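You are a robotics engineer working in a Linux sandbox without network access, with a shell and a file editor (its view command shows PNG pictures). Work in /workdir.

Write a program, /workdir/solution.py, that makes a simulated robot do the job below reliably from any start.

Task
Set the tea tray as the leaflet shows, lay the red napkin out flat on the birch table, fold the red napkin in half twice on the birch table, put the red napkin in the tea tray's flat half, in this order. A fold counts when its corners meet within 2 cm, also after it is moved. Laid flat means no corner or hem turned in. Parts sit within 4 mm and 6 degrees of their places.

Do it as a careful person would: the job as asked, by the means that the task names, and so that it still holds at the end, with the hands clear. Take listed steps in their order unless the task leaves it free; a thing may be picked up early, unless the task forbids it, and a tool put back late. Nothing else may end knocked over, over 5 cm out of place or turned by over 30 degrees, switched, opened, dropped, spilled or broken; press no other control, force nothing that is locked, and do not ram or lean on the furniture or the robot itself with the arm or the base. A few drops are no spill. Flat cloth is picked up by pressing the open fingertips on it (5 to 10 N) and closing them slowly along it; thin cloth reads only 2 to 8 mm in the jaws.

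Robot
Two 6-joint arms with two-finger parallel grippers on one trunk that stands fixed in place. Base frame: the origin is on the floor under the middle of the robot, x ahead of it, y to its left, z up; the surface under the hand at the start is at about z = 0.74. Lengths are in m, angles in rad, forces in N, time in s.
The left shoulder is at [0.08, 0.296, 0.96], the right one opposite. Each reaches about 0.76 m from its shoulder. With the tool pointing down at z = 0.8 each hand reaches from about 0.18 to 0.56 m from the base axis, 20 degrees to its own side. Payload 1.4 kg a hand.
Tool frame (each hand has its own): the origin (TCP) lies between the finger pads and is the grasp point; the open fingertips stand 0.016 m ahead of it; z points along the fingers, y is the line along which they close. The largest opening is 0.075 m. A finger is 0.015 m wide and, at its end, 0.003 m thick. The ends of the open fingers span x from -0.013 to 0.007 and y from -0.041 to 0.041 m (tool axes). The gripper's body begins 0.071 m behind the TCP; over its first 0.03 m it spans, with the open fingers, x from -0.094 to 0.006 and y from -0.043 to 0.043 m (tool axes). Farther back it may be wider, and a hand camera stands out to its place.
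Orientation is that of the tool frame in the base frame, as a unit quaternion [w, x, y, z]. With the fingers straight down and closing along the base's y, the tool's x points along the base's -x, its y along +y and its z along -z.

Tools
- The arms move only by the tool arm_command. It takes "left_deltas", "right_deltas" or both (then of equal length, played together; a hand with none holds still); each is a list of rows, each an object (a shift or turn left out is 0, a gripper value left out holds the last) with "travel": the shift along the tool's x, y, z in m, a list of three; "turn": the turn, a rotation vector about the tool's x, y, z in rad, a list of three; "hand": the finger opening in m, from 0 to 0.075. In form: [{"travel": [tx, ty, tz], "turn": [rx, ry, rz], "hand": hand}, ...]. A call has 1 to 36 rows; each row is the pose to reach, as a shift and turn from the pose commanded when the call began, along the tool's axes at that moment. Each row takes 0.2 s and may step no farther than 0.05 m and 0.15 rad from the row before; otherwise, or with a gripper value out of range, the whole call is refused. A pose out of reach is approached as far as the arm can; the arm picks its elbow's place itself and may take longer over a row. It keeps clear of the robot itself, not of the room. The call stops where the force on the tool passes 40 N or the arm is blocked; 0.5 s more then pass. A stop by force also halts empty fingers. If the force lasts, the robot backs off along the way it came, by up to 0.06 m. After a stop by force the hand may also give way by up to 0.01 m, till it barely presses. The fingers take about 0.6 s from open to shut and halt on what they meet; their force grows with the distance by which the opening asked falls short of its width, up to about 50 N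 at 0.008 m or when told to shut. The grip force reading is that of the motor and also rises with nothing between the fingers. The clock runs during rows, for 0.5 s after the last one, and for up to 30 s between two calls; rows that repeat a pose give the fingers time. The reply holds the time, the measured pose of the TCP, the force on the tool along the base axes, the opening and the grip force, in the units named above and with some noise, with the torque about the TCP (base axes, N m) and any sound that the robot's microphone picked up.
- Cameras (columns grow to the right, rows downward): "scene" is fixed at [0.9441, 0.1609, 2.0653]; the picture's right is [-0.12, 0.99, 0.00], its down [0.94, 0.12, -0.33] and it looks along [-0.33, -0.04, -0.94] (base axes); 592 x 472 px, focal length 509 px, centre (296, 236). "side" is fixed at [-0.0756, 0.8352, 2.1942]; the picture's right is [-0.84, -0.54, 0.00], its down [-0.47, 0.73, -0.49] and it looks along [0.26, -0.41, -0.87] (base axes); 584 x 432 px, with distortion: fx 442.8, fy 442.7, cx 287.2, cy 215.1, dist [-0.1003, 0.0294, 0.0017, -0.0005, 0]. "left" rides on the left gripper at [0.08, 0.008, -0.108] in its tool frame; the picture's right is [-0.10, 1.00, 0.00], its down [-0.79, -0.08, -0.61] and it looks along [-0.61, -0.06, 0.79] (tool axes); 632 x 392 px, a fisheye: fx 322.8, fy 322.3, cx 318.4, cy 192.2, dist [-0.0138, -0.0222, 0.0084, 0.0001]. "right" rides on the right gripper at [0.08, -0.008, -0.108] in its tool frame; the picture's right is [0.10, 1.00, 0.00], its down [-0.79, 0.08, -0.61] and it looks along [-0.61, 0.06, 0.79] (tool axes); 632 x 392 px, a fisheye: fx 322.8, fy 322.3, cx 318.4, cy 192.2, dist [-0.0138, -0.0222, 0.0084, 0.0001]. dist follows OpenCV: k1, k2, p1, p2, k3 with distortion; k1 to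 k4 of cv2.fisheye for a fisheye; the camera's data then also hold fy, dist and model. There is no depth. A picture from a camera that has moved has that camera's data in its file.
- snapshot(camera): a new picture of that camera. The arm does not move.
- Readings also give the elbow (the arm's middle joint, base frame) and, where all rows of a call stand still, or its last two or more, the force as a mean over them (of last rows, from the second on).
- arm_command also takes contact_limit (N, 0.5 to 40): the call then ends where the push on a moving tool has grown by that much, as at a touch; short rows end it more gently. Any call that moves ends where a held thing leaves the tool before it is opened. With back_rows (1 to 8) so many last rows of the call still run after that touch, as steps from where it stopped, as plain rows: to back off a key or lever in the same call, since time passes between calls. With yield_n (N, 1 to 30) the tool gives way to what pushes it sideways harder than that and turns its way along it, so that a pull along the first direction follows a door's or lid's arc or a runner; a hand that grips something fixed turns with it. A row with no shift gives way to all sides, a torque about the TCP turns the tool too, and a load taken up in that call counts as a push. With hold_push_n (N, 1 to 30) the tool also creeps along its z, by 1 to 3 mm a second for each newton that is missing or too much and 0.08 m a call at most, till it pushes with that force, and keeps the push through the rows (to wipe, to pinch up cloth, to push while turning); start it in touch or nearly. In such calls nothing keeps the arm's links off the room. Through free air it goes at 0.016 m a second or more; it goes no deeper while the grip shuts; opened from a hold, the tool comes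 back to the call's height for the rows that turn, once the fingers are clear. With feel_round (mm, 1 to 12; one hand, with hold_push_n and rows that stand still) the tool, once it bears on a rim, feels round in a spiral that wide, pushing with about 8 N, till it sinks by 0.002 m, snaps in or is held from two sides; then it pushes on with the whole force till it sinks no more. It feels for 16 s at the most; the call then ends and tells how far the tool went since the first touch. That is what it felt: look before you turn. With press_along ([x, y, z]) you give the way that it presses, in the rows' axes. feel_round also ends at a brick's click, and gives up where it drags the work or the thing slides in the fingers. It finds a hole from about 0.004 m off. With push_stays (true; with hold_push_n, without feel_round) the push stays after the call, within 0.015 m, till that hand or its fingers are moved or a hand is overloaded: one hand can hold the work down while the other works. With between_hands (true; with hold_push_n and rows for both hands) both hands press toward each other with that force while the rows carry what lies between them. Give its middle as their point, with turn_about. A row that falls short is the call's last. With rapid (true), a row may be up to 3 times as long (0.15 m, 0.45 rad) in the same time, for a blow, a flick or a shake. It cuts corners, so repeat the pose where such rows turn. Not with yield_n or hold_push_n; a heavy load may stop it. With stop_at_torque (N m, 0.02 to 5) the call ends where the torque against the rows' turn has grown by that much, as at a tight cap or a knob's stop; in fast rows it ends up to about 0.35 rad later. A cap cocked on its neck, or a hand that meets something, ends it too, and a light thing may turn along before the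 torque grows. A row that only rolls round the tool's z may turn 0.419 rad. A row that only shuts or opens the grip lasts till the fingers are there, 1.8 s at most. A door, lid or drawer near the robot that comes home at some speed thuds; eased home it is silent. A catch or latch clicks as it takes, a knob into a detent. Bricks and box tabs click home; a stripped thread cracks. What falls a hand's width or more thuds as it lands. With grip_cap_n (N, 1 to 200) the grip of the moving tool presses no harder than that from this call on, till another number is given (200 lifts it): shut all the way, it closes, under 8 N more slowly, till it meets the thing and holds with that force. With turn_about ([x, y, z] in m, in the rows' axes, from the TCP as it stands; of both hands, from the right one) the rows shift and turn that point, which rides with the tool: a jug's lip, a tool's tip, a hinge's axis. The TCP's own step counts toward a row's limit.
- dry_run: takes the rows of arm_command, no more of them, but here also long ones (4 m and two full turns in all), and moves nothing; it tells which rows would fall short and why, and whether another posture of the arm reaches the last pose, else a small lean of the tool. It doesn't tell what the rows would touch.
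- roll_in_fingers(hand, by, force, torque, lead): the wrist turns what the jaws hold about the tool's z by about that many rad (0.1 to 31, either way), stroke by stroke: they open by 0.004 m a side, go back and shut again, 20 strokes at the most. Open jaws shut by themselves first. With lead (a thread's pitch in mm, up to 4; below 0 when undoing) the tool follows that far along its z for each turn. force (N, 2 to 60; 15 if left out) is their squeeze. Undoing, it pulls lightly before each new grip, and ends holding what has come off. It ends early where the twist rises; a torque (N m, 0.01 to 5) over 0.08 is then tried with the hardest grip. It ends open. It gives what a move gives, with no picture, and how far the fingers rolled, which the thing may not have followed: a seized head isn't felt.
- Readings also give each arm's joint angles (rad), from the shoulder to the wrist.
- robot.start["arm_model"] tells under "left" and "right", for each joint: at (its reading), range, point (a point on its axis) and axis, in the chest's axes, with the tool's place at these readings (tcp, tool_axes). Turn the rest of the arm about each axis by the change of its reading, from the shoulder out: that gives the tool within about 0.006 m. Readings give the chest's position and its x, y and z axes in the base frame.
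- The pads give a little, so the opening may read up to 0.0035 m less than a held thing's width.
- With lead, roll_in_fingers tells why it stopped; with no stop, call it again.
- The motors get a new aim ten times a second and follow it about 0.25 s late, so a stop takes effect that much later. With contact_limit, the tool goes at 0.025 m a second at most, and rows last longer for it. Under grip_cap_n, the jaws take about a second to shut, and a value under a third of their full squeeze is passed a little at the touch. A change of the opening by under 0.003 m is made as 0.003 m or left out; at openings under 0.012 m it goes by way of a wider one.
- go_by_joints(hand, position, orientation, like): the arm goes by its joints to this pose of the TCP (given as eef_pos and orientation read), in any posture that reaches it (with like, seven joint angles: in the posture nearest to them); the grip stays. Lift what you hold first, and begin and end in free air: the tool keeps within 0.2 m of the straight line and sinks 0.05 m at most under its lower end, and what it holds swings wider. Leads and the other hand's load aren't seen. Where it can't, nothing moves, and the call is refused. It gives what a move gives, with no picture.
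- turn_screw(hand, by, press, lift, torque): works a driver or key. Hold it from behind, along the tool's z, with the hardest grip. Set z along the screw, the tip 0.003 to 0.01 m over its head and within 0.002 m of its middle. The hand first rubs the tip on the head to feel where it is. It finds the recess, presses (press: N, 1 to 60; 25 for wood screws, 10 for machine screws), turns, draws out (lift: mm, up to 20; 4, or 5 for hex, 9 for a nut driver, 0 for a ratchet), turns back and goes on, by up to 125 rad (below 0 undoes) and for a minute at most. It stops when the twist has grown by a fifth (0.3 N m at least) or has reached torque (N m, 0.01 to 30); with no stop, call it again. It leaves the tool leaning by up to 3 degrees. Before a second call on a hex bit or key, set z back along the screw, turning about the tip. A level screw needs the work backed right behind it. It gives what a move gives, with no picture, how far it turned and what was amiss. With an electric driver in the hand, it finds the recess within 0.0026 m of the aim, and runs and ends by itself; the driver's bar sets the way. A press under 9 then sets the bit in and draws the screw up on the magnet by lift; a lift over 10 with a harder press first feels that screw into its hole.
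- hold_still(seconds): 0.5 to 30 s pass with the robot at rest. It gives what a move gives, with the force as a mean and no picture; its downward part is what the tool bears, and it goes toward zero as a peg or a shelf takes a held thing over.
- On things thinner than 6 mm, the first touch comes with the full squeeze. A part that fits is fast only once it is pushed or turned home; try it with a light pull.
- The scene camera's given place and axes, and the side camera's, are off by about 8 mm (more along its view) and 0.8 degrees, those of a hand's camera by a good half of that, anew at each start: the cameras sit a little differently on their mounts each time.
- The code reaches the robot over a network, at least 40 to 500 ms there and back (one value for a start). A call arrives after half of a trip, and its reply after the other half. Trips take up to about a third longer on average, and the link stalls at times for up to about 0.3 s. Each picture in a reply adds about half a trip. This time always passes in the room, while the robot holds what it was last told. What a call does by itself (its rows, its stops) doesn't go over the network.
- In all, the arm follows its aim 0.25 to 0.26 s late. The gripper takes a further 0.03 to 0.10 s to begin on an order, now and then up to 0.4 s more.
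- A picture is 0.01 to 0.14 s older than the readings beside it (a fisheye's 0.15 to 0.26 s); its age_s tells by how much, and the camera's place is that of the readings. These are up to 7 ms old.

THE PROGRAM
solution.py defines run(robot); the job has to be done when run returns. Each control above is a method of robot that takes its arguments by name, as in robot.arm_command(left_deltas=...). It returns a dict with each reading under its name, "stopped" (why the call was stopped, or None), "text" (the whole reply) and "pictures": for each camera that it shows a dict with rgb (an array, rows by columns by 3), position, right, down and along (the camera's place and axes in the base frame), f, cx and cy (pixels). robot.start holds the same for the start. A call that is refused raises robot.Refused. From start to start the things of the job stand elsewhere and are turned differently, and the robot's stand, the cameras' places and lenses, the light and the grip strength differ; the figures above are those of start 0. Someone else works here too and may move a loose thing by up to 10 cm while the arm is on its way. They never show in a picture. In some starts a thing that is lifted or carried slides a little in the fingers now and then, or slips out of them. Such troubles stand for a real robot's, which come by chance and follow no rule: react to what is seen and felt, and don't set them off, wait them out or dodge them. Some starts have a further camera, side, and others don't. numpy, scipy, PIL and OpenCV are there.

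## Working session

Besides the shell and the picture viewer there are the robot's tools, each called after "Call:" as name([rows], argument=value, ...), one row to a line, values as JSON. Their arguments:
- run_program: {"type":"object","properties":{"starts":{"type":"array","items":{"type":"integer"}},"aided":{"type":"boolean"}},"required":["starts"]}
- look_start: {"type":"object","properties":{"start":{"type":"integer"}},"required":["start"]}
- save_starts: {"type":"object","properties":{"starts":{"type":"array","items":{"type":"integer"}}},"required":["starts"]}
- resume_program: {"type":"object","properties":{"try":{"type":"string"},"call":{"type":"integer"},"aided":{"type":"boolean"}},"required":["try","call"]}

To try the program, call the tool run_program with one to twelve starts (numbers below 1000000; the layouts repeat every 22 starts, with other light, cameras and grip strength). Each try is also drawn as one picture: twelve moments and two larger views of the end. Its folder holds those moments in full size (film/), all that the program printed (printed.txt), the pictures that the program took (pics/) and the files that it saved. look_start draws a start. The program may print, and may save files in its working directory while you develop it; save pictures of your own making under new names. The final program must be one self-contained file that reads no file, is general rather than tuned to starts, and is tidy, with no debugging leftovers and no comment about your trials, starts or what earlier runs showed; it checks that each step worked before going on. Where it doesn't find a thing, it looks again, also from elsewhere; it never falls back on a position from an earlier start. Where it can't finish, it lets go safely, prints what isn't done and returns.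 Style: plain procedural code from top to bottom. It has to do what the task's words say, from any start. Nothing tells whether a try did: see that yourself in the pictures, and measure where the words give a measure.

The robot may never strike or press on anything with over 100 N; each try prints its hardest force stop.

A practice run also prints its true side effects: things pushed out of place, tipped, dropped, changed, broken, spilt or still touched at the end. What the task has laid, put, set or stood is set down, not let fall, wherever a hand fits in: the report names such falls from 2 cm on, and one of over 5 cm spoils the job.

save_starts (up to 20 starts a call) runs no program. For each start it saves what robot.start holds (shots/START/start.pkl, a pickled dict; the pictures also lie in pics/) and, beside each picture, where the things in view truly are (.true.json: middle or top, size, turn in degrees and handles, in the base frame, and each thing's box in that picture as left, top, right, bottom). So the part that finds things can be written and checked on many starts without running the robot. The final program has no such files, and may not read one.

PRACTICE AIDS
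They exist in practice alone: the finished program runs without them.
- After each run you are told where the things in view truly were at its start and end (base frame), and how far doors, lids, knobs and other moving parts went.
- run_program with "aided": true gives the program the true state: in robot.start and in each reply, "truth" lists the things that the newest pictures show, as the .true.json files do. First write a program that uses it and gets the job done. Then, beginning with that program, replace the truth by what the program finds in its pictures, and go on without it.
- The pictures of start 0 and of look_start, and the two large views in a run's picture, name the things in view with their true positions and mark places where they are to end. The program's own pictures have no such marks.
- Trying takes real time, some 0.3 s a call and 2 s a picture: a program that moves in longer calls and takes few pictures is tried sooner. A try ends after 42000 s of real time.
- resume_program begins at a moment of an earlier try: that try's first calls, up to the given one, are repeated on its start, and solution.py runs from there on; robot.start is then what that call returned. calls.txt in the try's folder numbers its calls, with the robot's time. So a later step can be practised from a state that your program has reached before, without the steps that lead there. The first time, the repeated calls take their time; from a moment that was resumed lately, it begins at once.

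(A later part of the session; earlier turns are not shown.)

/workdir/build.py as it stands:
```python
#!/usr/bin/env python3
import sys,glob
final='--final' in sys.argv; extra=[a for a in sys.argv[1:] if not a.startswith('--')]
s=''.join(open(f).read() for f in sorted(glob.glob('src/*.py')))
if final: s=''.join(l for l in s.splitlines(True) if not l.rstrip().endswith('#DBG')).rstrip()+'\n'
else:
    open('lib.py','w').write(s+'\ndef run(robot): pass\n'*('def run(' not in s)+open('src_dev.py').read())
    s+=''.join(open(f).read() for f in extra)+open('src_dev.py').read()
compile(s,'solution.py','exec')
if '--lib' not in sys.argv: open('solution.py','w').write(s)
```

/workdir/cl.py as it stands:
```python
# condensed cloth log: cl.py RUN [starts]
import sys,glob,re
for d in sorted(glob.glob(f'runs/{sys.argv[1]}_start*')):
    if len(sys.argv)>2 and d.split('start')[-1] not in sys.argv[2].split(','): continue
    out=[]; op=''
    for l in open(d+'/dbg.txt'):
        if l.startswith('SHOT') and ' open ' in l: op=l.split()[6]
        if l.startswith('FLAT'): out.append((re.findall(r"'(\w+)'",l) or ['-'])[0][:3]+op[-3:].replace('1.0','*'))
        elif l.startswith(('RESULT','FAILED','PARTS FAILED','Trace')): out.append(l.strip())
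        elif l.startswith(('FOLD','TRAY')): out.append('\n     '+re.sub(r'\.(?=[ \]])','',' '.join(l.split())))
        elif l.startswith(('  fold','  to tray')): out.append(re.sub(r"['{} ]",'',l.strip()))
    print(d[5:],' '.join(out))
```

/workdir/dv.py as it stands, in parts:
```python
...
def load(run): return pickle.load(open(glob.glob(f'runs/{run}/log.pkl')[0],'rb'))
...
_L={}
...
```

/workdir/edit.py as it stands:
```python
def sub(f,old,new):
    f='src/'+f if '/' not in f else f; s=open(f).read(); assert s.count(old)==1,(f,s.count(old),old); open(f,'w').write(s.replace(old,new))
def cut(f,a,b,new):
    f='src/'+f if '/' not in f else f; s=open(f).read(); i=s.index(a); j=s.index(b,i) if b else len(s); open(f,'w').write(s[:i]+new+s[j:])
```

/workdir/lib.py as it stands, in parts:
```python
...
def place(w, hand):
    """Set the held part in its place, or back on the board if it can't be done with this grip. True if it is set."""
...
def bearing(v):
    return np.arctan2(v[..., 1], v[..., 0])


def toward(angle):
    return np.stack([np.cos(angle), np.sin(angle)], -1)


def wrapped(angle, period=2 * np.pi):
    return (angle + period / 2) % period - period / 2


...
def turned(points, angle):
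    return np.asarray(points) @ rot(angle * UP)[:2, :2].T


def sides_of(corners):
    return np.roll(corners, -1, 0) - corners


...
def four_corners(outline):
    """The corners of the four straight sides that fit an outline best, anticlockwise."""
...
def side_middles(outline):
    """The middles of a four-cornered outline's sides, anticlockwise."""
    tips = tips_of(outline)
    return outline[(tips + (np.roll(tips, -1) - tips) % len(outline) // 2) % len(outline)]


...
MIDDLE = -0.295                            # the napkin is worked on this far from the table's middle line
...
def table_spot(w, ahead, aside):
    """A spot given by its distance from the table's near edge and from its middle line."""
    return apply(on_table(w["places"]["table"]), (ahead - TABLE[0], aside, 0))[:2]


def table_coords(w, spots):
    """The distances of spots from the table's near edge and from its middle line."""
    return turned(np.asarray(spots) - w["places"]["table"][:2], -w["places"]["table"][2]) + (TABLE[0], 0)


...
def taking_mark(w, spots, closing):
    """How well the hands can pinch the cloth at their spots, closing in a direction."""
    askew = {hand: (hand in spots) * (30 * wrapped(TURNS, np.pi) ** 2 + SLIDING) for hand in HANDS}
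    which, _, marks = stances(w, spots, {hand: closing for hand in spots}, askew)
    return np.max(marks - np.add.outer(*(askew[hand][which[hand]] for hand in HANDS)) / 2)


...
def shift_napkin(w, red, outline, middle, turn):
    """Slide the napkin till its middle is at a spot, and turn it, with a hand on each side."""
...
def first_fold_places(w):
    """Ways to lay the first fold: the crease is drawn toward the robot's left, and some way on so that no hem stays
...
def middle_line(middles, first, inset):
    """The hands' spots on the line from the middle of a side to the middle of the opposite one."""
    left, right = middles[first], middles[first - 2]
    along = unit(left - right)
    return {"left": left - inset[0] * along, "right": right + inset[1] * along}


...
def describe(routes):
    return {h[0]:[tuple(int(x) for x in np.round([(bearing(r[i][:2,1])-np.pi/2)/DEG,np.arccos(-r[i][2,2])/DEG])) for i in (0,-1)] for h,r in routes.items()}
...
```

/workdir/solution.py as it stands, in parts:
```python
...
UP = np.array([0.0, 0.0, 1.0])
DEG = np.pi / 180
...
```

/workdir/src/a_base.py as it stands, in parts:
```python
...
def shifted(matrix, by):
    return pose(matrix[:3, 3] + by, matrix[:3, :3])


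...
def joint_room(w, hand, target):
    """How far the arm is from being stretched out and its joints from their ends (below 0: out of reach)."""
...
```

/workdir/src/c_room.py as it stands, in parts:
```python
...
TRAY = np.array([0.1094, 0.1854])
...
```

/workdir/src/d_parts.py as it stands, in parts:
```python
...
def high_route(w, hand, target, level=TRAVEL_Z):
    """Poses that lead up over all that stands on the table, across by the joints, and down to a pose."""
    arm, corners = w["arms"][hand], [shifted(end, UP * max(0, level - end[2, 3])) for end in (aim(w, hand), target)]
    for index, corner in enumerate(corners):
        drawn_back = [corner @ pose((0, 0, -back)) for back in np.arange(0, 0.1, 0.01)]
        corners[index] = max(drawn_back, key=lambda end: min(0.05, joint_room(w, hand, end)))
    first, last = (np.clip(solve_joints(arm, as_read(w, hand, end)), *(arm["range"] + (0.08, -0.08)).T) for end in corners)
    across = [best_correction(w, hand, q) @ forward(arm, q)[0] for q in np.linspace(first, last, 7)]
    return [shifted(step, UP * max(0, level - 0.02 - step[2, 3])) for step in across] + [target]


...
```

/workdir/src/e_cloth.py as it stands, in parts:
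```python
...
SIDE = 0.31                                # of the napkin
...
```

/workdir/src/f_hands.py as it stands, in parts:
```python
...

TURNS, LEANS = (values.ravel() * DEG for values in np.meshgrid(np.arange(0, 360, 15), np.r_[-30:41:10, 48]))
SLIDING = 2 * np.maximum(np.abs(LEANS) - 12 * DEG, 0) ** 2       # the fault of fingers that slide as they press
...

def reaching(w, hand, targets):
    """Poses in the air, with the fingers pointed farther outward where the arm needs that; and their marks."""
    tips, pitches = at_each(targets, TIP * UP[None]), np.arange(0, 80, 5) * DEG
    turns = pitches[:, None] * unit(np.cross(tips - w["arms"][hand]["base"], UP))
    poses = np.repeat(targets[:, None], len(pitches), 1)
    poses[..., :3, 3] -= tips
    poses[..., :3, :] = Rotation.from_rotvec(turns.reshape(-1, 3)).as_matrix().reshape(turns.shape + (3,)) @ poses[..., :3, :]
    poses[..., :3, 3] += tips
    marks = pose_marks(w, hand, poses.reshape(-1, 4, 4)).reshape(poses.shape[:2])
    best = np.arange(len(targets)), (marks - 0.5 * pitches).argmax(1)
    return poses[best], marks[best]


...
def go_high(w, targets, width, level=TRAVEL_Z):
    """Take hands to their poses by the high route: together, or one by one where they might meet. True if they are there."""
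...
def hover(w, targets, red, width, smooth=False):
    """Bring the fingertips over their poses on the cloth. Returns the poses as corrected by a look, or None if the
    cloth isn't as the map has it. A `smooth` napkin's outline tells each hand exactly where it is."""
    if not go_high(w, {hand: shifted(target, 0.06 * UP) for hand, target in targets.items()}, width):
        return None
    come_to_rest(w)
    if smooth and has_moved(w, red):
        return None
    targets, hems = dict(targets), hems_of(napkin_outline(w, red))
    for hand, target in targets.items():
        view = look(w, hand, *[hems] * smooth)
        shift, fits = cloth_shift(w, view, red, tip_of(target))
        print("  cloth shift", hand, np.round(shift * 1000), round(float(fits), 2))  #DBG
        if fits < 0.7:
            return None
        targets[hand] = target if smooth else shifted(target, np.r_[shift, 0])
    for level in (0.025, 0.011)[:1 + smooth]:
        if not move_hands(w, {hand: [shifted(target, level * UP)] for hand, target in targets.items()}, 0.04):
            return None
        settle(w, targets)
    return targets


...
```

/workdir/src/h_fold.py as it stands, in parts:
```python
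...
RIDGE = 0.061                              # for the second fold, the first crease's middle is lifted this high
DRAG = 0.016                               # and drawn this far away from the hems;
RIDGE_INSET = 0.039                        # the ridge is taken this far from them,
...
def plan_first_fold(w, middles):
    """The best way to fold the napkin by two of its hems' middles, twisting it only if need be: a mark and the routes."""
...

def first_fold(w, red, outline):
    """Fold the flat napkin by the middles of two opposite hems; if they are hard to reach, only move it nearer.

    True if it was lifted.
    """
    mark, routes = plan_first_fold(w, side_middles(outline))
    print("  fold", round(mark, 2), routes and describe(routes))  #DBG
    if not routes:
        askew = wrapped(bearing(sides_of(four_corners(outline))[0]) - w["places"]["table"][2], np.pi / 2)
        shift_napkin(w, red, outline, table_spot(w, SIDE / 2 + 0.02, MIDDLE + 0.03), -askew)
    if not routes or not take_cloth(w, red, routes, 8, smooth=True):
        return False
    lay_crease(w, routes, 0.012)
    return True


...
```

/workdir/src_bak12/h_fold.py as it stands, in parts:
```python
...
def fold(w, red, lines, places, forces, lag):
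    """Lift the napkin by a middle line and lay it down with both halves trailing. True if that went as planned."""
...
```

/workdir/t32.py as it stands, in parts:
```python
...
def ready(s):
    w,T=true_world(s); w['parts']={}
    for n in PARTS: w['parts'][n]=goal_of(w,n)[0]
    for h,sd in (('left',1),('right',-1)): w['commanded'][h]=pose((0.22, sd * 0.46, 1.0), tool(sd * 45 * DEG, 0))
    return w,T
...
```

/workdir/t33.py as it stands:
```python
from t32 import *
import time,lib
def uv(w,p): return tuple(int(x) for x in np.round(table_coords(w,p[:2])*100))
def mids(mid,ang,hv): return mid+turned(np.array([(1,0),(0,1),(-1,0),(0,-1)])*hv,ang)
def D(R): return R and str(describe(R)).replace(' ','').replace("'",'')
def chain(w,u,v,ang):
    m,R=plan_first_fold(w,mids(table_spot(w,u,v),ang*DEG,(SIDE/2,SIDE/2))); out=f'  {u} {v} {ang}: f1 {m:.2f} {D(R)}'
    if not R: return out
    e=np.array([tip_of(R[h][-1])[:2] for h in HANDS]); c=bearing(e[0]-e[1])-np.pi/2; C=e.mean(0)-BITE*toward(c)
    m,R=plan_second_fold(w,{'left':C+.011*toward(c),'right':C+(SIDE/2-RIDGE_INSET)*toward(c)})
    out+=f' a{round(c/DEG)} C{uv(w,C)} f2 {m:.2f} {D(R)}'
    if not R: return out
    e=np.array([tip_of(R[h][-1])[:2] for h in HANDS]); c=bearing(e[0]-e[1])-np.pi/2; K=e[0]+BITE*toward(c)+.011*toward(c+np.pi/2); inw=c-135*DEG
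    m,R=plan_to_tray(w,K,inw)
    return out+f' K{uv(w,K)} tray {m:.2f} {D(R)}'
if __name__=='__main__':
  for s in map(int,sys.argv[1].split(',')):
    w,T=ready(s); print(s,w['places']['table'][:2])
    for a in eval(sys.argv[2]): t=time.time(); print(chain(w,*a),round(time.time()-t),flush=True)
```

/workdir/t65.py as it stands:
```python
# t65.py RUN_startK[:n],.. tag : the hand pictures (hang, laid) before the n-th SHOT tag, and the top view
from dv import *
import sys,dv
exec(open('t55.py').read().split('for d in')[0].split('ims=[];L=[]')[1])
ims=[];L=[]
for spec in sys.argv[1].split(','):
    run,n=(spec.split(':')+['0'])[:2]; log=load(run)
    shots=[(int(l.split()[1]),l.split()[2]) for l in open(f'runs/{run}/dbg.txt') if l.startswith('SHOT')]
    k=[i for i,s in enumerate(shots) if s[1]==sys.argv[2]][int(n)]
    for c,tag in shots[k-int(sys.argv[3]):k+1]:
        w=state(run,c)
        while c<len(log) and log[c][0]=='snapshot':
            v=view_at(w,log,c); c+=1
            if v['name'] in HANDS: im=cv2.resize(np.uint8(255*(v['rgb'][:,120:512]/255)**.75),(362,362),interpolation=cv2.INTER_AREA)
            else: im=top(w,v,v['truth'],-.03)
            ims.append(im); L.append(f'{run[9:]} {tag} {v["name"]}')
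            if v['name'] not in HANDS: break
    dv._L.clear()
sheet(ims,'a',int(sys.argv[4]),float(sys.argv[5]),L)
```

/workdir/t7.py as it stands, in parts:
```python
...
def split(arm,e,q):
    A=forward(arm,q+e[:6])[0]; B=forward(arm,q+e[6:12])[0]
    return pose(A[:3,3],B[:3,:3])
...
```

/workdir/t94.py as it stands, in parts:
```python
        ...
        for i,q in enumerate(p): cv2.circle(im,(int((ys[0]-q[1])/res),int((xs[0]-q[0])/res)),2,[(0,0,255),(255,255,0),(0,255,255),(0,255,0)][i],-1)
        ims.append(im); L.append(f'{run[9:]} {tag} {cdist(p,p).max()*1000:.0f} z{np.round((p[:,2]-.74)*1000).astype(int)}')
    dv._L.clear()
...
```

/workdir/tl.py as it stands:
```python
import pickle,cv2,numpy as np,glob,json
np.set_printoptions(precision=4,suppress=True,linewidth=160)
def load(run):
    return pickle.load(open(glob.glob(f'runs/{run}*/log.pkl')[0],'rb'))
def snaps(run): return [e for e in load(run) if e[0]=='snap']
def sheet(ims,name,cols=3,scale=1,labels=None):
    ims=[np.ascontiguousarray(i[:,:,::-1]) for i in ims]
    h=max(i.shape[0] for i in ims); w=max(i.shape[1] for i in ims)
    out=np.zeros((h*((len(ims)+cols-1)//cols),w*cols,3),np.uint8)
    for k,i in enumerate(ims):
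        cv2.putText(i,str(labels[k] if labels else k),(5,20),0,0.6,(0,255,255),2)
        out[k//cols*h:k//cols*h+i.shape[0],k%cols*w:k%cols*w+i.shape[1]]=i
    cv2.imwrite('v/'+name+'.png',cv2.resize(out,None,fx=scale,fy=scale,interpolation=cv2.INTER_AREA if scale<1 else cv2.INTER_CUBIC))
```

```bash
cd /workdir && PYTHONPATH=. python - <<'E'
from edit import *
sub('src/f_hands.py','def reaching(w, hand, targets):','def reaching(w, hand, targets, enough=1):')
sub('src/f_hands.py','(marks - 0.5 * pitches).argmax(1)','(np.minimum(marks, enough) - 0.5 * pitches).argmax(1)')
sub('src/f_hands.py','''    if not go_high(w, {hand: shifted(target, 0.06 * UP) for hand, target in targets.items()}, width):
        return None''','''    above = {hand: reaching(w, hand, shifted(target, 0.06 * UP)[None], 0.2)[0][0] for hand, target in targets.items()}
    if not go_high(w, above, width):
        return None''')
sub('src/d_parts.py','''    return [shifted(step, UP * max(0, level - 0.02 - step[2, 3])) for step in across] + [target]''','''    raised = [[shifted(step, share * UP * max(0, level - 0.02 - step[2, 3])) for share in (1, 0.7, 0.4, 0)] for step in across]
    return [max(steps, key=lambda step: min(0.02, joint_room(w, hand, step))) for steps in raised] + [target]''')
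sub('src/h_fold.py','DRAG = 0.016 ','DRAG = 0.013 ')
E
python cl.py 115 | grep -A3 "reset" | cut -c1-330 | grep -v "^--" | head -50
```

```text
     FOLD2 10:9 20:6 21:10 30:3 31:9 32:4 [156 154 153 158] 4 0.249 RESULT variant 0.026 forced reset -.31 spr.32 com.36 lay.28 dra.31 spr.43 com.44 dra.45 lay0.3 dra0.3 spr.32 com.32 lay.24 dra.24 spr.24 RESULT stopped the napkin is nowhere to be seen on the table
115_start311 RESULT variant 0.026 -.35 spr0.8 com.91 mis.98 pus.87 dip* dra.98 fold-47.98l:[(-86,0),(-147,34)],r:[(-266,10),(-183,34)] 
     FOLD1 10:311 20:319 21:12 30:26 31:289 32:297 [155 317 154 305] 9 0.496 fold0.3l:[(-68,35),(-90,36)],r:[(-248,44),(90,28)] 
     FOLD2 10:12 20:3 21:14 30:26 31:23 32:30 [157 159 153 158] 3 0.256 RESULT variant 0.012 forced reset -.43 spr0.6 com.62 lay.71 dra.79 lay.57 dra.68 lay.59 dra0.8 lay.68 dra.77 lay0.6 com.77 dra0.8 mis0.8 com0.8 mis0.8 com0.8 mis0.8 com.78 mis.78 com.82 mis.82 com.74 RESULT stopped the napkin could not be laid flat
115_start312 RESULT variant 0.012 -.37 spr.69 com.79 lay.74 dip.99 dra.99 fold1.87l:[(-85,30),(-135,40)],r:[(-265,20),(27,38)] 
     FOLD1 10:309 20:317 21:9 30:3 31:309 32:317 [157 317 154 316] 5 0.511 fold-1.0l:[(-34,44),(-75,45)],r:[(-34,25),(-75,19)] 
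     FOLD2 10:44 20:40 21:7 30:5 31:42 32:37 [198 149 154 143] 17 0.258 -0.3 spr.29 com.29 mis.29 spr.34 com.33 dra.35 spr.35 com.35 mis.35 spr.35 com.33 dra.33 spr.35 com.35 lay.43 dra0.5 lay.58 dra.94 dra.97 pus.86 dip.99 fold1.92l:[(-88,30),(-150,36)],r:[(-268,20),(30,40)] 
     FOLD2 10:7 20:7 21:7 30:3 31:6 32:4 [157 156 152 158] 2 0.252 RESULT variant 0.026 forced reset -.37 spr.38 com.45 lay.38 dra.56 mis.56 com.67 lay.69 dra.86 dra.86 lay.63 dra.94 dra.97 dra.92 lay.71 dip.96 dra.99 fold3.04l:[(-82,10),(-132,39)],r:[(-262,0),(30,35)] 
     FOLD1 10:315 20:311 21:3 30:6 31:312 32:309 [154 314 154 316] 3 0.504 fold0.19l:[(-58,40),(-90,41)],r:[(-238,35),(90,20)] 
     FOLD2 10:2 20:8 21:6 30:7 31:8 32:11 [160 150 151 159] 3 0.25 totray0.01l:[(68,20),(61,31)] 
     TRAY 10:2 20:7 21:6 30:9 31:9 32:11 [161 163 155 156] 6 0.262
     FOLD2 10:20 20:16 21:7 30:3 31:18 32:13 [151 150 160 160] 3 0.25 RESULT variant 0.026 forced reset -.29 spr0.3 com0.3 mis0.3 spr.38 com.38 lay.31 spr.35 RESULT stopped the napkin is nowhere to be seen on the table
115_start318 RESULT variant 0.012 -.37 spr.62 com.83 dra.88 lay0.7 dip* dra.98 fold2.76l:[(-261,20),(30,35)],r:[(-261,10),(30,36)] 
     FOLD1 10:309 20:318 21:8 30:12 31:306 32:315 [154 313 153 314] 4 0.5 fold0.2l:[(-58,40),(-90,41)],r:[(-238,40),(90,24)] 
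     FOLD2 10:4 20:6 21:7 30:4 31:6 32:2 [155 154 153 157] 3 0.249 RESULT variant 0.026 forced reset -.26 spr.29 com.38 dra.42 spr.46 com.55 dra.58 lay.43 dra.49 lay.59 dra.88 pus.88 dip.91 pus.79 dip.92 dra.91 lay.53 dra.77 dra.79 lay.46 dra0.7 dra.76 lay.54 dra.77 RESULT stopped the napkin could not be laid flat
115_start321 RESULT variant 0.026 -.37 spr.66 com.78 lay.69 dip.98 fold2.16l:[(-93,10),(-147,35)],r:[(87,10),(15,36)] 
     FOLD1 10:307 20:318 21:11 30:11 31:303 32:314 [156 316 153 315] 4 0.506 fold0.48l:[(-74,40),(-90,41)],r:[(-254,40),(90,24)] 
     FOLD2 10:28 20:11 21:32 30:10 31:30 32:2 [157 163 148 158] 4 0.253 RESULT variant 0.012 forced reset -.31 spr.31 com.32 lay.28 dra.36 spr0.4 com0.4 lay.71 dra.93 lay0.7 dra.96 lay0.7 dra.99 dra.98 lay.73 dra.99 dra.98 lay.74 dra.99 lay0.7 dra.99 lay.72 dra.95 lay0.7 RESULT stopped the napkin could not be laid flat
115_start322 RESULT variant 0.012 -.37 spr.68 com.82 lay.73 dip.98 dra* fold3.26l:[(90,0),(15,40)],r:[(90,10),(15,36)] 
     FOLD1 10:308 20:315 21:8 30:3 31:309 32:316 [153 315 153 315] 3 0.502 fold0.48l:[(-73,40),(-90,41)],r:[(-253,40),(90,24)] 
     FOLD2 10:8 20:10 21:9 30:9 31:8 32:5 [149 151 154 161] 4 0.245 RESULT variant 0.026 forced reset -.24 spr.22 com.27 dra.27 spr.29 com.29 lay.29 dra.34 spr0.4 com.54 dra.57 lay.59 dra.74 dra.76 lay.61 dra.86 dra.85 RESULT stopped the napkin is nowhere to be seen on the table
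115_start323 RESULT variant 0.026 -.34 spr.68 com.88 lay.77 dip* fold2.16l:[(-80,10),(-150,36)],r:[(-260,20),(30,40)] 
     FOLD1 10:307 20:312 21:6 30:7 31:304 32:310 [154 311 157 317] 4 0.509 fold0.3l:[(-58,44),(-90,45)],r:[(-58,35),(-90,20)] 
     FOLD2 10:4 20:2 21:3 30:3 31:5 32:2 [155 152 153 154] 3 0.245 RESULT variant 0.012 forced reset -.31 spr0.4 com.43 lay.75 dip* dra.99 fold2.16l:[(-83,10),(-150,36)],r:[(-263,20),(30,40)] 
     FOLD1 10:312 20:316 21:3 30:4 31:308 32:312 [156 311 154 317] 2 0.506 fold0.3l:[(-59,44),(-90,45)],r:[(-59,35),(-90,20)] 
     FOLD2 10:57 20:44 21:13 30:6 31:61 32:48 [185 145 140 207] 34 0.269 -.29 dra0.3 spr.29 com.29 lay.36 dra.37 spr.38 com.39 lay.33 dra.42 spr.43 com.42 lay.33 dra.33 spr.34 com.34 lay.26 dra.27 spr.27 com.34 RESULT stopped the napkin is nowhere to be seen on the table
115_start329 RESULT variant 0.026 -.36 spr.74 com.93 pus.85 dip* dra* fold2.59l:[(-83,0),(-132,35)],r:[(-263,0),(30,35)] 
     FOLD2 10:21 20:19 21:6 30:12 31:11 32:7 [160 156 155 159] 4 0.258 RESULT variant 0.012 forced reset -.42 spr.45 com.45 lay0.5 dra.66 lay.66 dra.82 dra.82 lay.71 dip* dra* fold2.64l:[(-83,0),(-132,35)],r:[(-263,0),(30,35)] 
     FOLD1 10:316 20:319 21:3 30:4 31:312 32:315 [155 316 155 317] 3 0.51 fold0.07l:[(-59,44),(-90,45)],r:[(-239,30),(90,16)] 
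     FOLD2 10:62 20:60 21:12 30:6 31:55 32:53 [186 149 143 205] 35 0.274 -.28 dra0.3 spr0.3 com0.3 mis0.3 spr.29 com.28 lay.26 spr.26 com.26 lay.31 dra.31 spr.32 com.34 lay.39 dra0.7 RESULT stopped time is up
```

```bash
cd /workdir && ./build.py --lib; python t65.py 115_start323:1,115_start329:1,115_start323:0 fold2 4 7 0.55; grep -h "SHOT.* \(ridge\|took\)\|pinch {'l': ([0-9.]*, array([^)]*))}" runs/115_start323/dbg.txt runs/115_start329/dbg.txt | cut -c1-150
```

```text
  pinch {'l': (0.002, array([ 2. , -5.1, -1.1]))}
SHOT 200 ridge t 335 open 0.41 top 78 sides [256, 6, 259, 6] diag [260, 254] z [1, 3, 1, 1] w [20, 449]
SHOT 209 took t 350 open 0.33 top 79 sides [190, 4, 193, 2] diag [193, 189] z [2, 3, 1, 1] w [20, 27]
  pinch {'l': (0.002, array([ 0.8, -3.1, -1.5]))}
  pinch {'l': (0.0023, array([ 3.3, -3.8, -1. ]))}
SHOT 438 ridge t 719 open 0.41 top 79 sides [284, 2, 281, 5] diag [285, 280] z [1, 1, 1, 2] w [20, 449]
SHOT 447 took t 734 open 0.35 top 81 sides [236, 4, 239, 7] diag [239, 235] z [1, 1, 1, 1] w [20, 27]
  pinch {'l': (0.002, array([ 2.5, -1.9, -1.4]))}
SHOT 191 ridge t 398 open 0.41 top 80 sides [254, 8, 260, 5] diag [262, 252] z [1, 2, 1, 1] w [20, 449]
SHOT 200 took t 416 open 0.33 top 81 sides [185, 11, 197, 2] diag [196, 187] z [2, 2, 1, 1] w [20, 27]
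  pinch {'l': (0.0017, array([ 2.7, -1.8, -1. ]))}
  pinch {'l': (0.0024, array([ 3.1, -0.9, -1.1]))}
SHOT 556 ridge t 1120 open 0.41 top 81 sides [280, 4, 280, 4] diag [283, 277] z [1, 1, 1, 1] w [20, 449]
SHOT 565 took t 1142 open 0.37 top 83 sides [249, 3, 250, 2] diag [251, 248] z [1, 1, 1, 1] w [20, 31]
```

View /workdir/v/a.png

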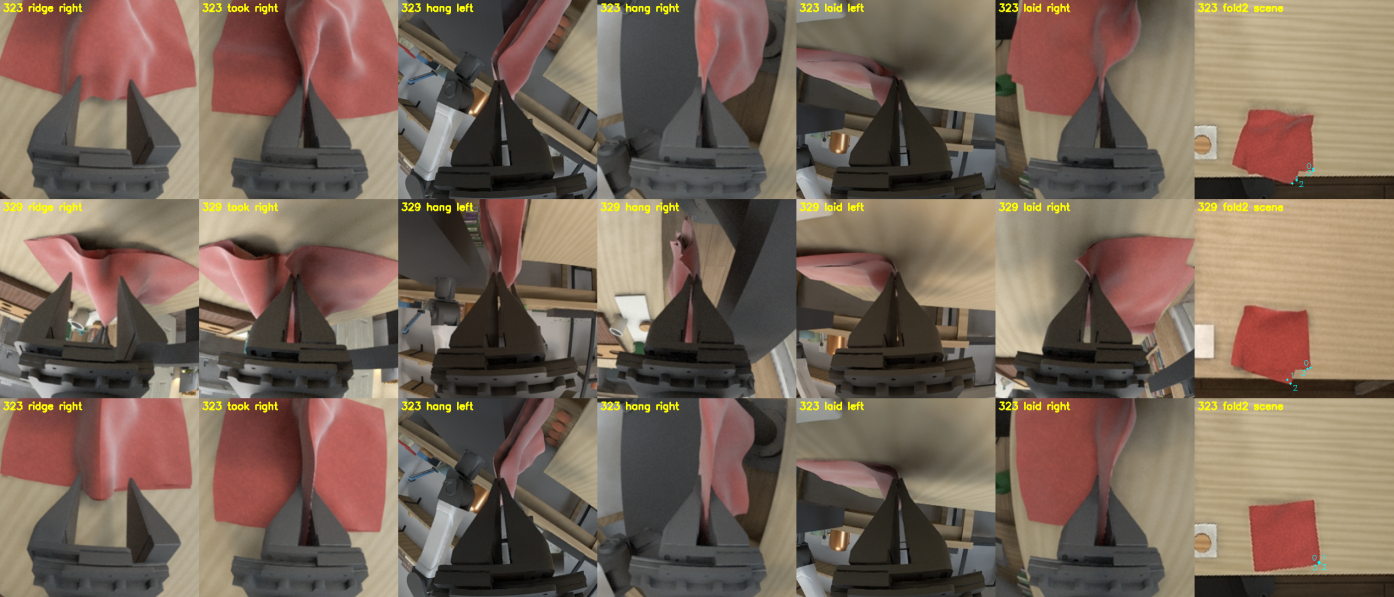

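```bash
cd /workdir && cat > t99.py <<'E'
# t99.py RUNS tags cols scale: first shot of each tag, all cameras
from dv import *
import sys,dv
ims=[];L=[]
for d in sum([sorted(glob.glob(f'runs/{r}*')) for r in sys.argv[1].split(',')],[]):
    run=d[5:]; log=load(run); S=[l.split() for l in open(d+'/dbg.txt') if l.startswith('SHOT')]
    g=[l.split()[1:7] for l in open(d+'/dbg.txt') if l.startswith('FOLD2')]; g=max(int(x.split(':')[1]) for x in g[0]) if g and ':' in g[0][0] else 0
    for tag in sys.argv[2].split(','):
        cs=[int(s[1]) for s in S if s[2]==tag]
        if cs:
            im=log[cs[0]][2]['pictures']; im=list(im.values())[0]['rgb']
            ims.append(np.uint8(255*(im[:300,130:500]/255)**.8)); L.append(f'{run[9:]} {tag} {g}')
    dv._L.clear()
sheet(ims,'a',int(sys.argv[3]),float(sys.argv[4]),L)
E
python t99.py 115 ridge,took 6 0.6
```

```text
(no output)
```

View /workdir/v/a.png

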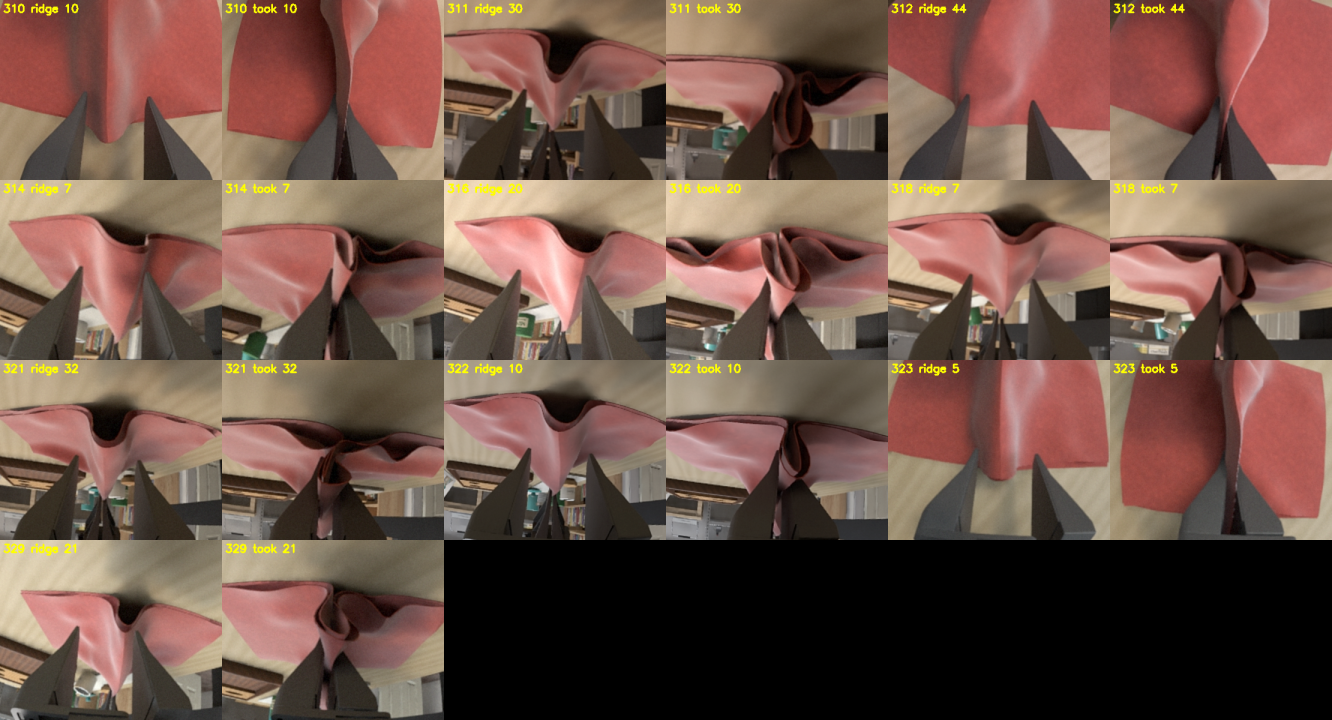

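```bash
cd /workdir && cat > gp.py <<'E'
# gp.py RUNS : max corner gaps after fold 1, fold 2 and in the tray
import sys,glob,re
for d in sum([sorted(glob.glob(f'runs/{r}*')) for r in sys.argv[1].split(',')],[]):
    s=''
    for l in open(d+'/dbg.txt'):
        m=re.match(r'(FOLD1|FOLD2|TRAY|EVEN)',l)
        if m:
            g=sorted(int(x) for x in re.findall(r'\d\d:(\d+)',l))
            if g: s+=f' {m[1][0]+m[1][-1]}:{g[1] if m[1]=="FOLD1" else g[-1]}'
        if l.startswith(('BAD','Stopped','Not done','RESULT stopped')): s+=' ['+l.strip()[:50]+']'
    print(d[5:8],d.split('start')[1],s)
E
python gp.py 112,113,114 | awk '{printf "%s | ", $0; if (NR%2==0) print ""}'
```

```text
112 242  F1:13 F2:21 TY:17 | 112 243  F1:20 F2:21 TY:17 | 
112 244  F1:11 F2:23 TY:14 | 112 245  F1:11 F2:17 TY:21 | 
112 246  F1:5 F2:316 F2:53 TY:56 | 112 248  F1:11 F2:19 TY:19 | 
112 250  F1:8 F2:10 TY:17 | 112 252  F1:7 F2:27 TY:19 | 
112 254  F1:8 F2:13 TY:7 | 112 255  | 
112 256  F1:11 F2:11 TY:25 | 112 258  F1:6 F2:13 TY:5 | 
113 247  F1:8 F2:10 TY:10 | 113 249  [Stopped: the mint tea tin could not be set in its ] | 
113 251  F1:8 F2:21 TY:17 | 113 253  F1:9 [Stopped: bad first fold. Not done: fold it in half] | 
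113 257  F1:8 F2:16 TY:9 | 113 259  F1:5 F2:7 TY:5 | 
113 260  F1:15 F2:15 TY:19 | 113 261  [Stopped: the napkin could not be laid flat. Not do] | 
113 262  F1:5 F2:14 TY:9 | 113 263  F1:8 F2:120 [Stopped: bad second fold. Not done: fold it in hal] | 
113 264  F1:10 F2:40 [Stopped: bad second fold. Not done: fold it in hal] | 113 277  F1:10 F2:13 TY:19 | 
114 286  | 114 287  F1:13 F2:10 TY:20 | 
114 288  F1:29 | 114 289  F1:10 F2:14 TY:14 | 
114 290  F1:7 | 114 291  F1:11 F2:11 TY:8 | 
114 292  F1:10 F2:30 TY:21 | 114 294  F1:20 F2:54 | 
114 295  F1:11 F2:15 TY:17 | 114 296  F1:25 F2:91 | 
114 298  F1:5 F2:7 TY:9 | 114 300  F1:8 F2:18 TY:12 | 
```

```bash
cd /workdir && sed -i 's/ z{np.round((p\[:,2\]-.74)\*1000).astype(int)}//' t94.py && python t94.py 112,113,114,115 7 0.8 tray
```

```text
(no output)
```

View /workdir/v/a.png

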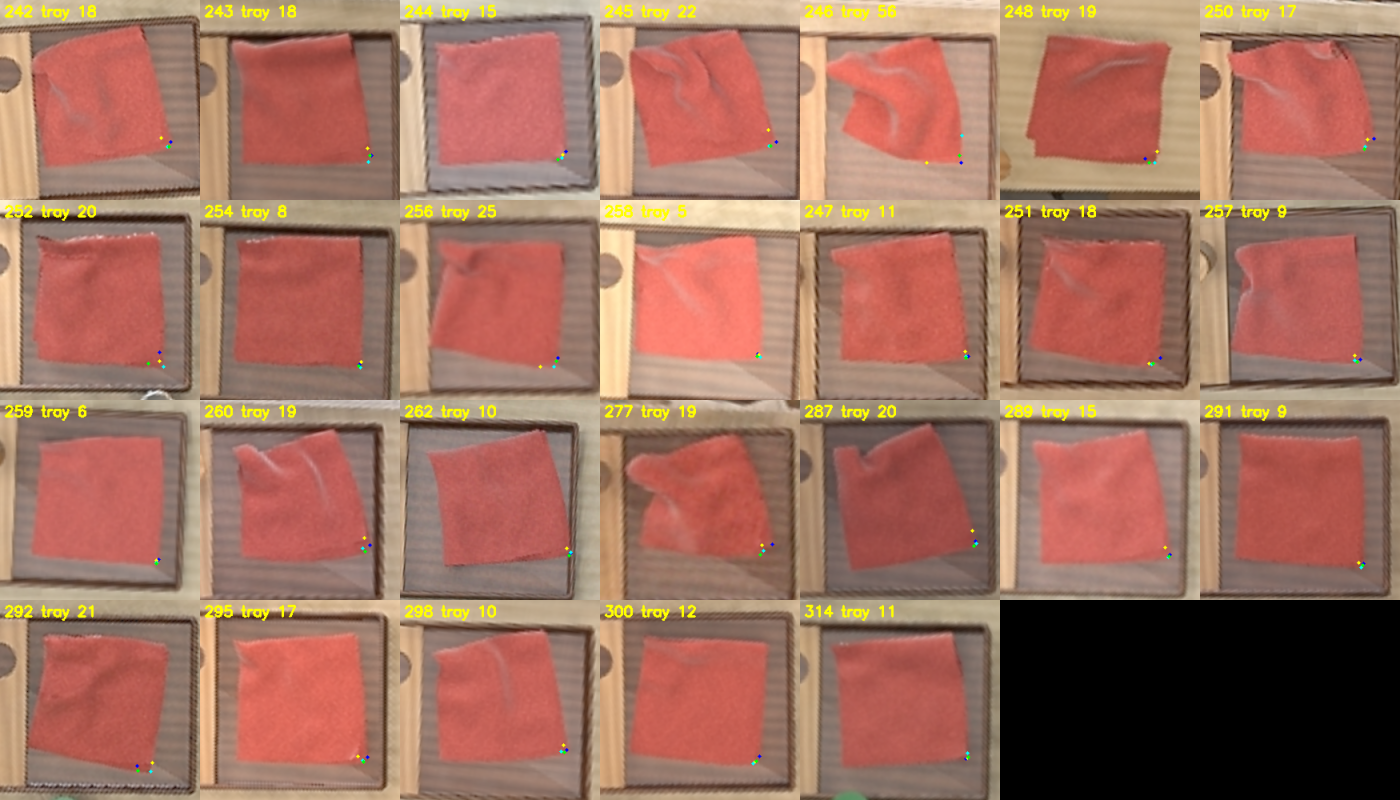

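```bash
cd /workdir && ls shots | tr '\n' ' '; cat > t100.py <<'E'
from t33 import *
from multiprocessing import Pool
w,T=ready(int(sys.argv[1]))
def f(a): return chain(w,*a)
with Pool(2) as p:
    for o in p.imap(f,eval(sys.argv[2])): print(o,flush=True)
E
OMP_NUM_THREADS=1 python t100.py 7 "[(u,v,a) for u in (.16,.175,.19) for v in (-.28,-.25) for a in (-4,5)]"
```

```text
0 1 10 11 12 13 14 15 16 17 18 19 2 20 21 22 23 24 25 26 27 28 29 3 30 31 32 33 34 35 36 37 38 39 4 5 6 7 8 9   0.16 -0.28 -4: f1 0.00 None
  0.16 -0.28 5: f1 0.00 None
  0.16 -0.25 -4: f1 0.00 None
  0.16 -0.25 5: f1 1.54 {l:[(-85,30),(-150,35)],r:[(-265,0),(30,35)]} a-60 C(8, -12) f2 -0.98 {l:[(-60,35),(-60,36)],r:[(-240,40),(-240,24)]} K(11, -12) tray -0.44 {l:[(78,20),(56,42)]}
  0.175 -0.28 -4: f1 0.00 None
  0.175 -0.28 5: f1 0.00 None
  0.175 -0.25 -4: f1 0.00 None
  0.175 -0.25 5: f1 1.21 {l:[(-77,30),(-150,35)],r:[(-265,0),(30,35)]} a-60 C(8, -12) f2 -0.98 {l:[(-60,35),(-60,36)],r:[(-240,40),(-240,24)]} K(11, -12) tray -0.44 {l:[(78,20),(56,42)]}
  0.19 -0.28 -4: f1 0.00 None
  0.19 -0.28 5: f1 0.00 None
  0.19 -0.25 -4: f1 0.00 None
  0.19 -0.25 5: f1 0.00 None
```

```bash
cd /workdir && cat > t101.py <<'E'
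from t33 import *
w,T=ready(7)
print({n:(np.round(table_coords(w,w['places'][n][:2]),3),round(w['places'][n][2]/DEG)) for n in ('board','tray')})
P=first_fold_places(w)
for p in sorted(P,key=lambda p:-p[0])[:40:2]: print(round(p[0],2),np.round(table_coords(w,p[1]),2),round(p[2]/DEG))
for v in (-.28,-.25,-.23):
  for u in (.16,.18):
    print(u,v,[round(float(taking_mark(w,middle_line(mids(table_spot(w,u,v),a*DEG,(SIDE/2,SIDE/2)),1,(.018,.018)),a*DEG)),2) for a in (-20,-10,0,10,20,30)])
E
python t101.py; grep -h "^table\|^board\|^tray" runs/*_start{7,29,51,73,95,117,139,161,183,205,227,249}/dbg.txt 2>/dev/null | head -12
```

```text
{'board': (array([0.085, 0.17 ]), 0), 'tray': (array([0.284, 0.205]), -6)}
2.67 [ 0.12 -0.13] -75
2.64 [ 0.12 -0.19] -75
2.6 [ 0.1  -0.16] -75
2.58 [ 0.1  -0.19] -75
2.54 [ 0.08 -0.16] -75
2.52 [ 0.08 -0.19] -75
2.42 [ 0.12 -0.16] -75
2.37 [ 0.1  -0.13] -75
2.35 [ 0.12 -0.1 ] -75
2.31 [ 0.12 -0.22] -75
2.3 [ 0.08 -0.16] -75
2.28 [ 0.08 -0.19] -75
2.25 [ 0.1  -0.22] -75
2.18 [ 0.08 -0.22] -75
2.15 [ 0.14 -0.19] -75
2.13 [ 0.14 -0.22] -75
2.07 [ 0.12 -0.22] -75
2.04 [ 0.09 -0.14] -60
2.01 [ 0.12 -0.25] -75
1.98 [ 0.14 -0.16] -75
0.16 -0.28 [-6.51, -2.72, 0.01, 0.61, 0.82, 0.72]
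0.18 -0.28 [-8.03, -4.03, -0.6, 0.61, 0.66, 0.52]
0.16 -0.25 [-5.72, -2.0, 0.42, 0.82, 0.82, 0.89]
0.18 -0.25 [-7.12, -3.31, -0.01, 0.44, 0.8, 0.75]
0.16 -0.23 [-5.18, -1.58, 0.44, 0.82, 0.94, 0.94]
0.18 -0.23 [-6.58, -2.89, 0.03, 0.7, 0.73, 0.8]
table [ 0.7722  0.0683 -0.0019] 0.56875
board [ 0.4446  0.2316 -0.0028] 0.8522727272727273
tray [ 0.6474  0.2659 -0.1114] 1.0
table [ 0.7617  0.0596 -0.002 ] 0.95625
board [ 0.4455  0.2319 -0.0034] 0.8636363636363636
tray [ 0.6468  0.2652 -0.1099] 1.0
table [ 0.7617  0.0596 -0.002 ] 0.95625
board [ 0.4455  0.2319 -0.0034] 0.8636363636363636
tray [ 0.6468  0.2652 -0.1099] 1.0
table [ 0.7617  0.0596 -0.002 ] 0.95625
board [ 0.4455  0.2318 -0.0033] 0.8636363636363636
tray [ 0.6468  0.2652 -0.1099] 1.0
```

View /workdir/shots/7/pics/000_scene.png

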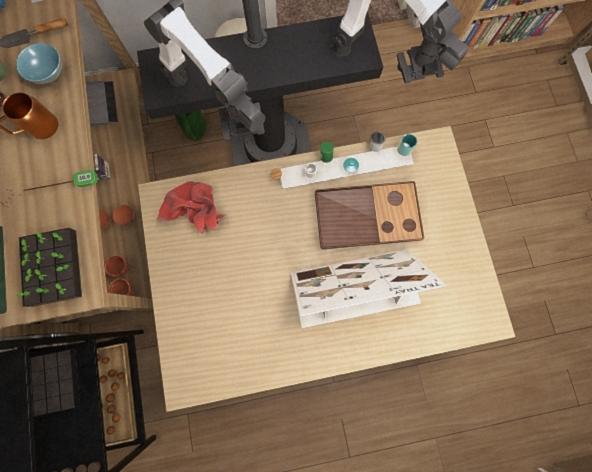

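```bash
cd /workdir && sed -i 's/np.r_\[-30:41:10, 48\]/np.r_[-40:41:10, 48]/' src/f_hands.py && ./build.py --lib && OMP_NUM_THREADS=1 python t100.py 7 "[(u,v,a) for u in (.165,) for v in (-.28,-.255,-.235) for a in (-10,-3,4,11,18,25)]" | cut -c1-210
```

```text
  0.165 -0.28 -10: f1 0.00 None
  0.165 -0.28 -3: f1 0.00 None
  0.165 -0.28 4: f1 0.00 None
  0.165 -0.28 11: f1 1.54 {l:[(-79,30),(-150,35)],r:[(-259,0),(30,35)]} a-60 C(8, -12) f2 -0.98 {l:[(-60,35),(-60,36)],r:[(-240,40),(-240,24)]} K(11, -12) tray -0.44 {l:[(78,20),(56,42)]}
  0.165 -0.28 18: f1 1.54 {l:[(-72,30),(-150,35)],r:[(-252,0),(30,35)]} a-60 C(8, -12) f2 -0.98 {l:[(-60,35),(-60,36)],r:[(-240,40),(-240,24)]} K(11, -12) tray -0.44 {l:[(78,20),(56,42)]}
  0.165 -0.28 25: f1 1.54 {l:[(-65,30),(-150,35)],r:[(-245,10),(30,36)]} a-60 C(8, -12) f2 -0.98 {l:[(-60,35),(-60,36)],r:[(-240,40),(-240,24)]} K(11, -12) tray -0.44 {l:[(78,20),(56,42)]}
  0.165 -0.255 -10: f1 0.00 None
  0.165 -0.255 -3: f1 0.00 None
  0.165 -0.255 4: f1 1.26 {l:[(-78,30),(-150,35)],r:[(-266,0),(30,35)]} a-60 C(8, -12) f2 -0.98 {l:[(-60,35),(-60,36)],r:[(-240,40),(-240,24)]} K(11, -12) tray -0.44 {l:[(78,20),(56,42)]}
  0.165 -0.255 11: f1 1.54 {l:[(-79,30),(-150,35)],r:[(-259,0),(30,35)]} a-60 C(8, -12) f2 -0.98 {l:[(-60,35),(-60,36)],r:[(-240,40),(-240,24)]} K(11, -12) tray -0.44 {l:[(78,20),(56,42)]}
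  0.165 -0.255 18: f1 1.54 {l:[(-72,30),(-150,35)],r:[(-252,0),(30,35)]} a-60 C(8, -12) f2 -0.98 {l:[(-60,35),(-60,36)],r:[(-240,40),(-240,24)]} K(11, -12) tray -0.44 {l:[(78,20),(56,42)]}
  0.165 -0.255 25: f1 1.77 {l:[(-65,20),(-150,35)],r:[(-245,10),(30,36)]} a-60 C(8, -12) f2 -0.98 {l:[(-60,35),(-60,36)],r:[(-240,40),(-240,24)]} K(11, -12) tray -0.44 {l:[(78,20),(56,42)]}
  0.165 -0.235 -10: f1 0.00 None
  0.165 -0.235 -3: f1 0.00 None
  0.165 -0.235 4: f1 1.54 {l:[(-86,30),(-150,35)],r:[(-266,0),(30,35)]} a-60 C(8, -12) f2 -0.98 {l:[(-60,35),(-60,36)],r:[(-240,40),(-240,24)]} K(11, -12) tray -0.44 {l:[(78,20),(56,42)]}
  0.165 -0.235 11: f1 1.54 {l:[(-79,30),(-150,35)],r:[(-259,0),(30,35)]} a-60 C(8, -12) f2 -0.98 {l:[(-60,35),(-60,36)],r:[(-240,40),(-240,24)]} K(11, -12) tray -0.44 {l:[(78,20),(56,42)]}
  0.165 -0.235 18: f1 1.77 {l:[(-72,20),(-150,35)],r:[(-252,0),(30,35)]} a-60 C(8, -12) f2 -0.98 {l:[(-60,35),(-60,36)],r:[(-240,40),(-240,24)]} K(11, -12) tray -0.44 {l:[(78,20),(56,42)]}
  0.165 -0.235 25: f1 1.77 {l:[(-65,20),(-150,35)],r:[(-245,10),(30,36)]} a-60 C(8, -12) f2 -0.98 {l:[(-60,35),(-60,36)],r:[(-240,40),(-240,24)]} K(11, -12) tray -0.44 {l:[(78,20),(56,42)]}
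```

```bash
cd /workdir && PYTHONPATH=. python - <<'E'
from edit import *
cut('src/h_fold.py','def first_fold(','    if not routes or not take_cloth','''def handy_place(w):
    """The middle and the turn with which the flat napkin is easiest to fold."""
    square, places = toward(np.arange(4) * np.pi / 2) * SIDE / 2, []
    for turn in np.array([0, 8, 16]) * DEG:
        middle = table_spot(w, 0.012 + SIDE / 2 * toward(turn).sum(), MIDDLE + 0.025)
        places.append((middle, w["places"]["table"][2] + turn))
    return max(places, key=lambda place: plan_first_fold(w, place[0] + turned(square, place[1]))[0])


def first_fold(w, red, outline):
    """Fold the flat napkin by the middles of two opposite hems; if they are hard to reach, only move it.

    True if it was lifted.
    """
    mark, routes = plan_first_fold(w, side_middles(outline))
    print("  fold", round(mark, 2), routes and describe(routes))  #DBG
    if not routes:
        middle, angle = handy_place(w)
        shift_napkin(w, red, outline, middle, wrapped(angle - bearing(sides_of(four_corners(outline))[0]), np.pi / 2))
''')
E
./build.py --lib; OMP_NUM_THREADS=1 python t100.py 7 "[(u,v,a) for u,v,a in ((.203,-.27,16),(.187,-.27,8))]" | cut -c1-210; sed -n 5,60p runs/113_start249/dbg.txt | grep -v "look\|sunk" | cut -c1-190
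```

```text
  0.203 -0.27 16: f1 0.00 None
  0.187 -0.27 8: f1 0.00 None
       -0.0015, -0.0028,  0.    ]), 'right': array([-0.0137, -0.0259,  0.0353, -0.0294, -0.0437,  0.0191,  0.0176,  0.0237,  0.0367, -0.0042, -0.0041, -0.0028, -0.0075, -0.0076, -0.0008, -0.
        0.0102, -0.0101, -0.0003]), 'scene': array([ 0.0008, -0.0008, -0.008 , -0.0149, -0.0001, -0.0163]), 'side': array([0., 0., 0., 0., 0., 0.])}
== mint tea tin 57.9
  plan mint tea tin [0.91 1.  ] [ 50. -64.]
    loose [0.4183 0.174  0.7739] 16.3 0.56 ([0.41, 0.175, 0.775], 15)
  plan mint tea tin [0.78 1.  ] [ 50. -64.]
    loose [0.419  0.1741 0.7734] 16.7 0.66 ([0.41, 0.175, 0.775], 15)
    loose [0.4206 0.1758 0.7727] 17.3 0.43 ([0.41, 0.175, 0.775], 15)
  gripped 0.047 ([0.41, 0.175, 0.775], 15)
    held [22.6  0.3 26.2] [-45.    0.1] [0.35 0.32 0.7 ]
  aside 1.15 [0.463 0.102 0.748]
    held [26.4 -0.3 17.2] [-51.9   0. ] [0.22 0.29 0.64]
  !! 61 114.5 stopped in row 7 (left hand): th (contact)
== mint tea tin 120.3
  plan mint tea tin [0.96 1.  ] [ 50. -26.]
== mint tea tin 125.1
  plan mint tea tin [1.   0.99] [ 50. -26.]
  !! 93 167.3 ['heard: thud']
  !! 94 168.4 ['heard: thud']
== mint tea tin 168.4
== mint tea tin 194.5
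== mint tea tin 230.2
Traceback (most recent call last):
  File "solution.py", line 2475, in run
    set_tray(w, calibrate(w))
```

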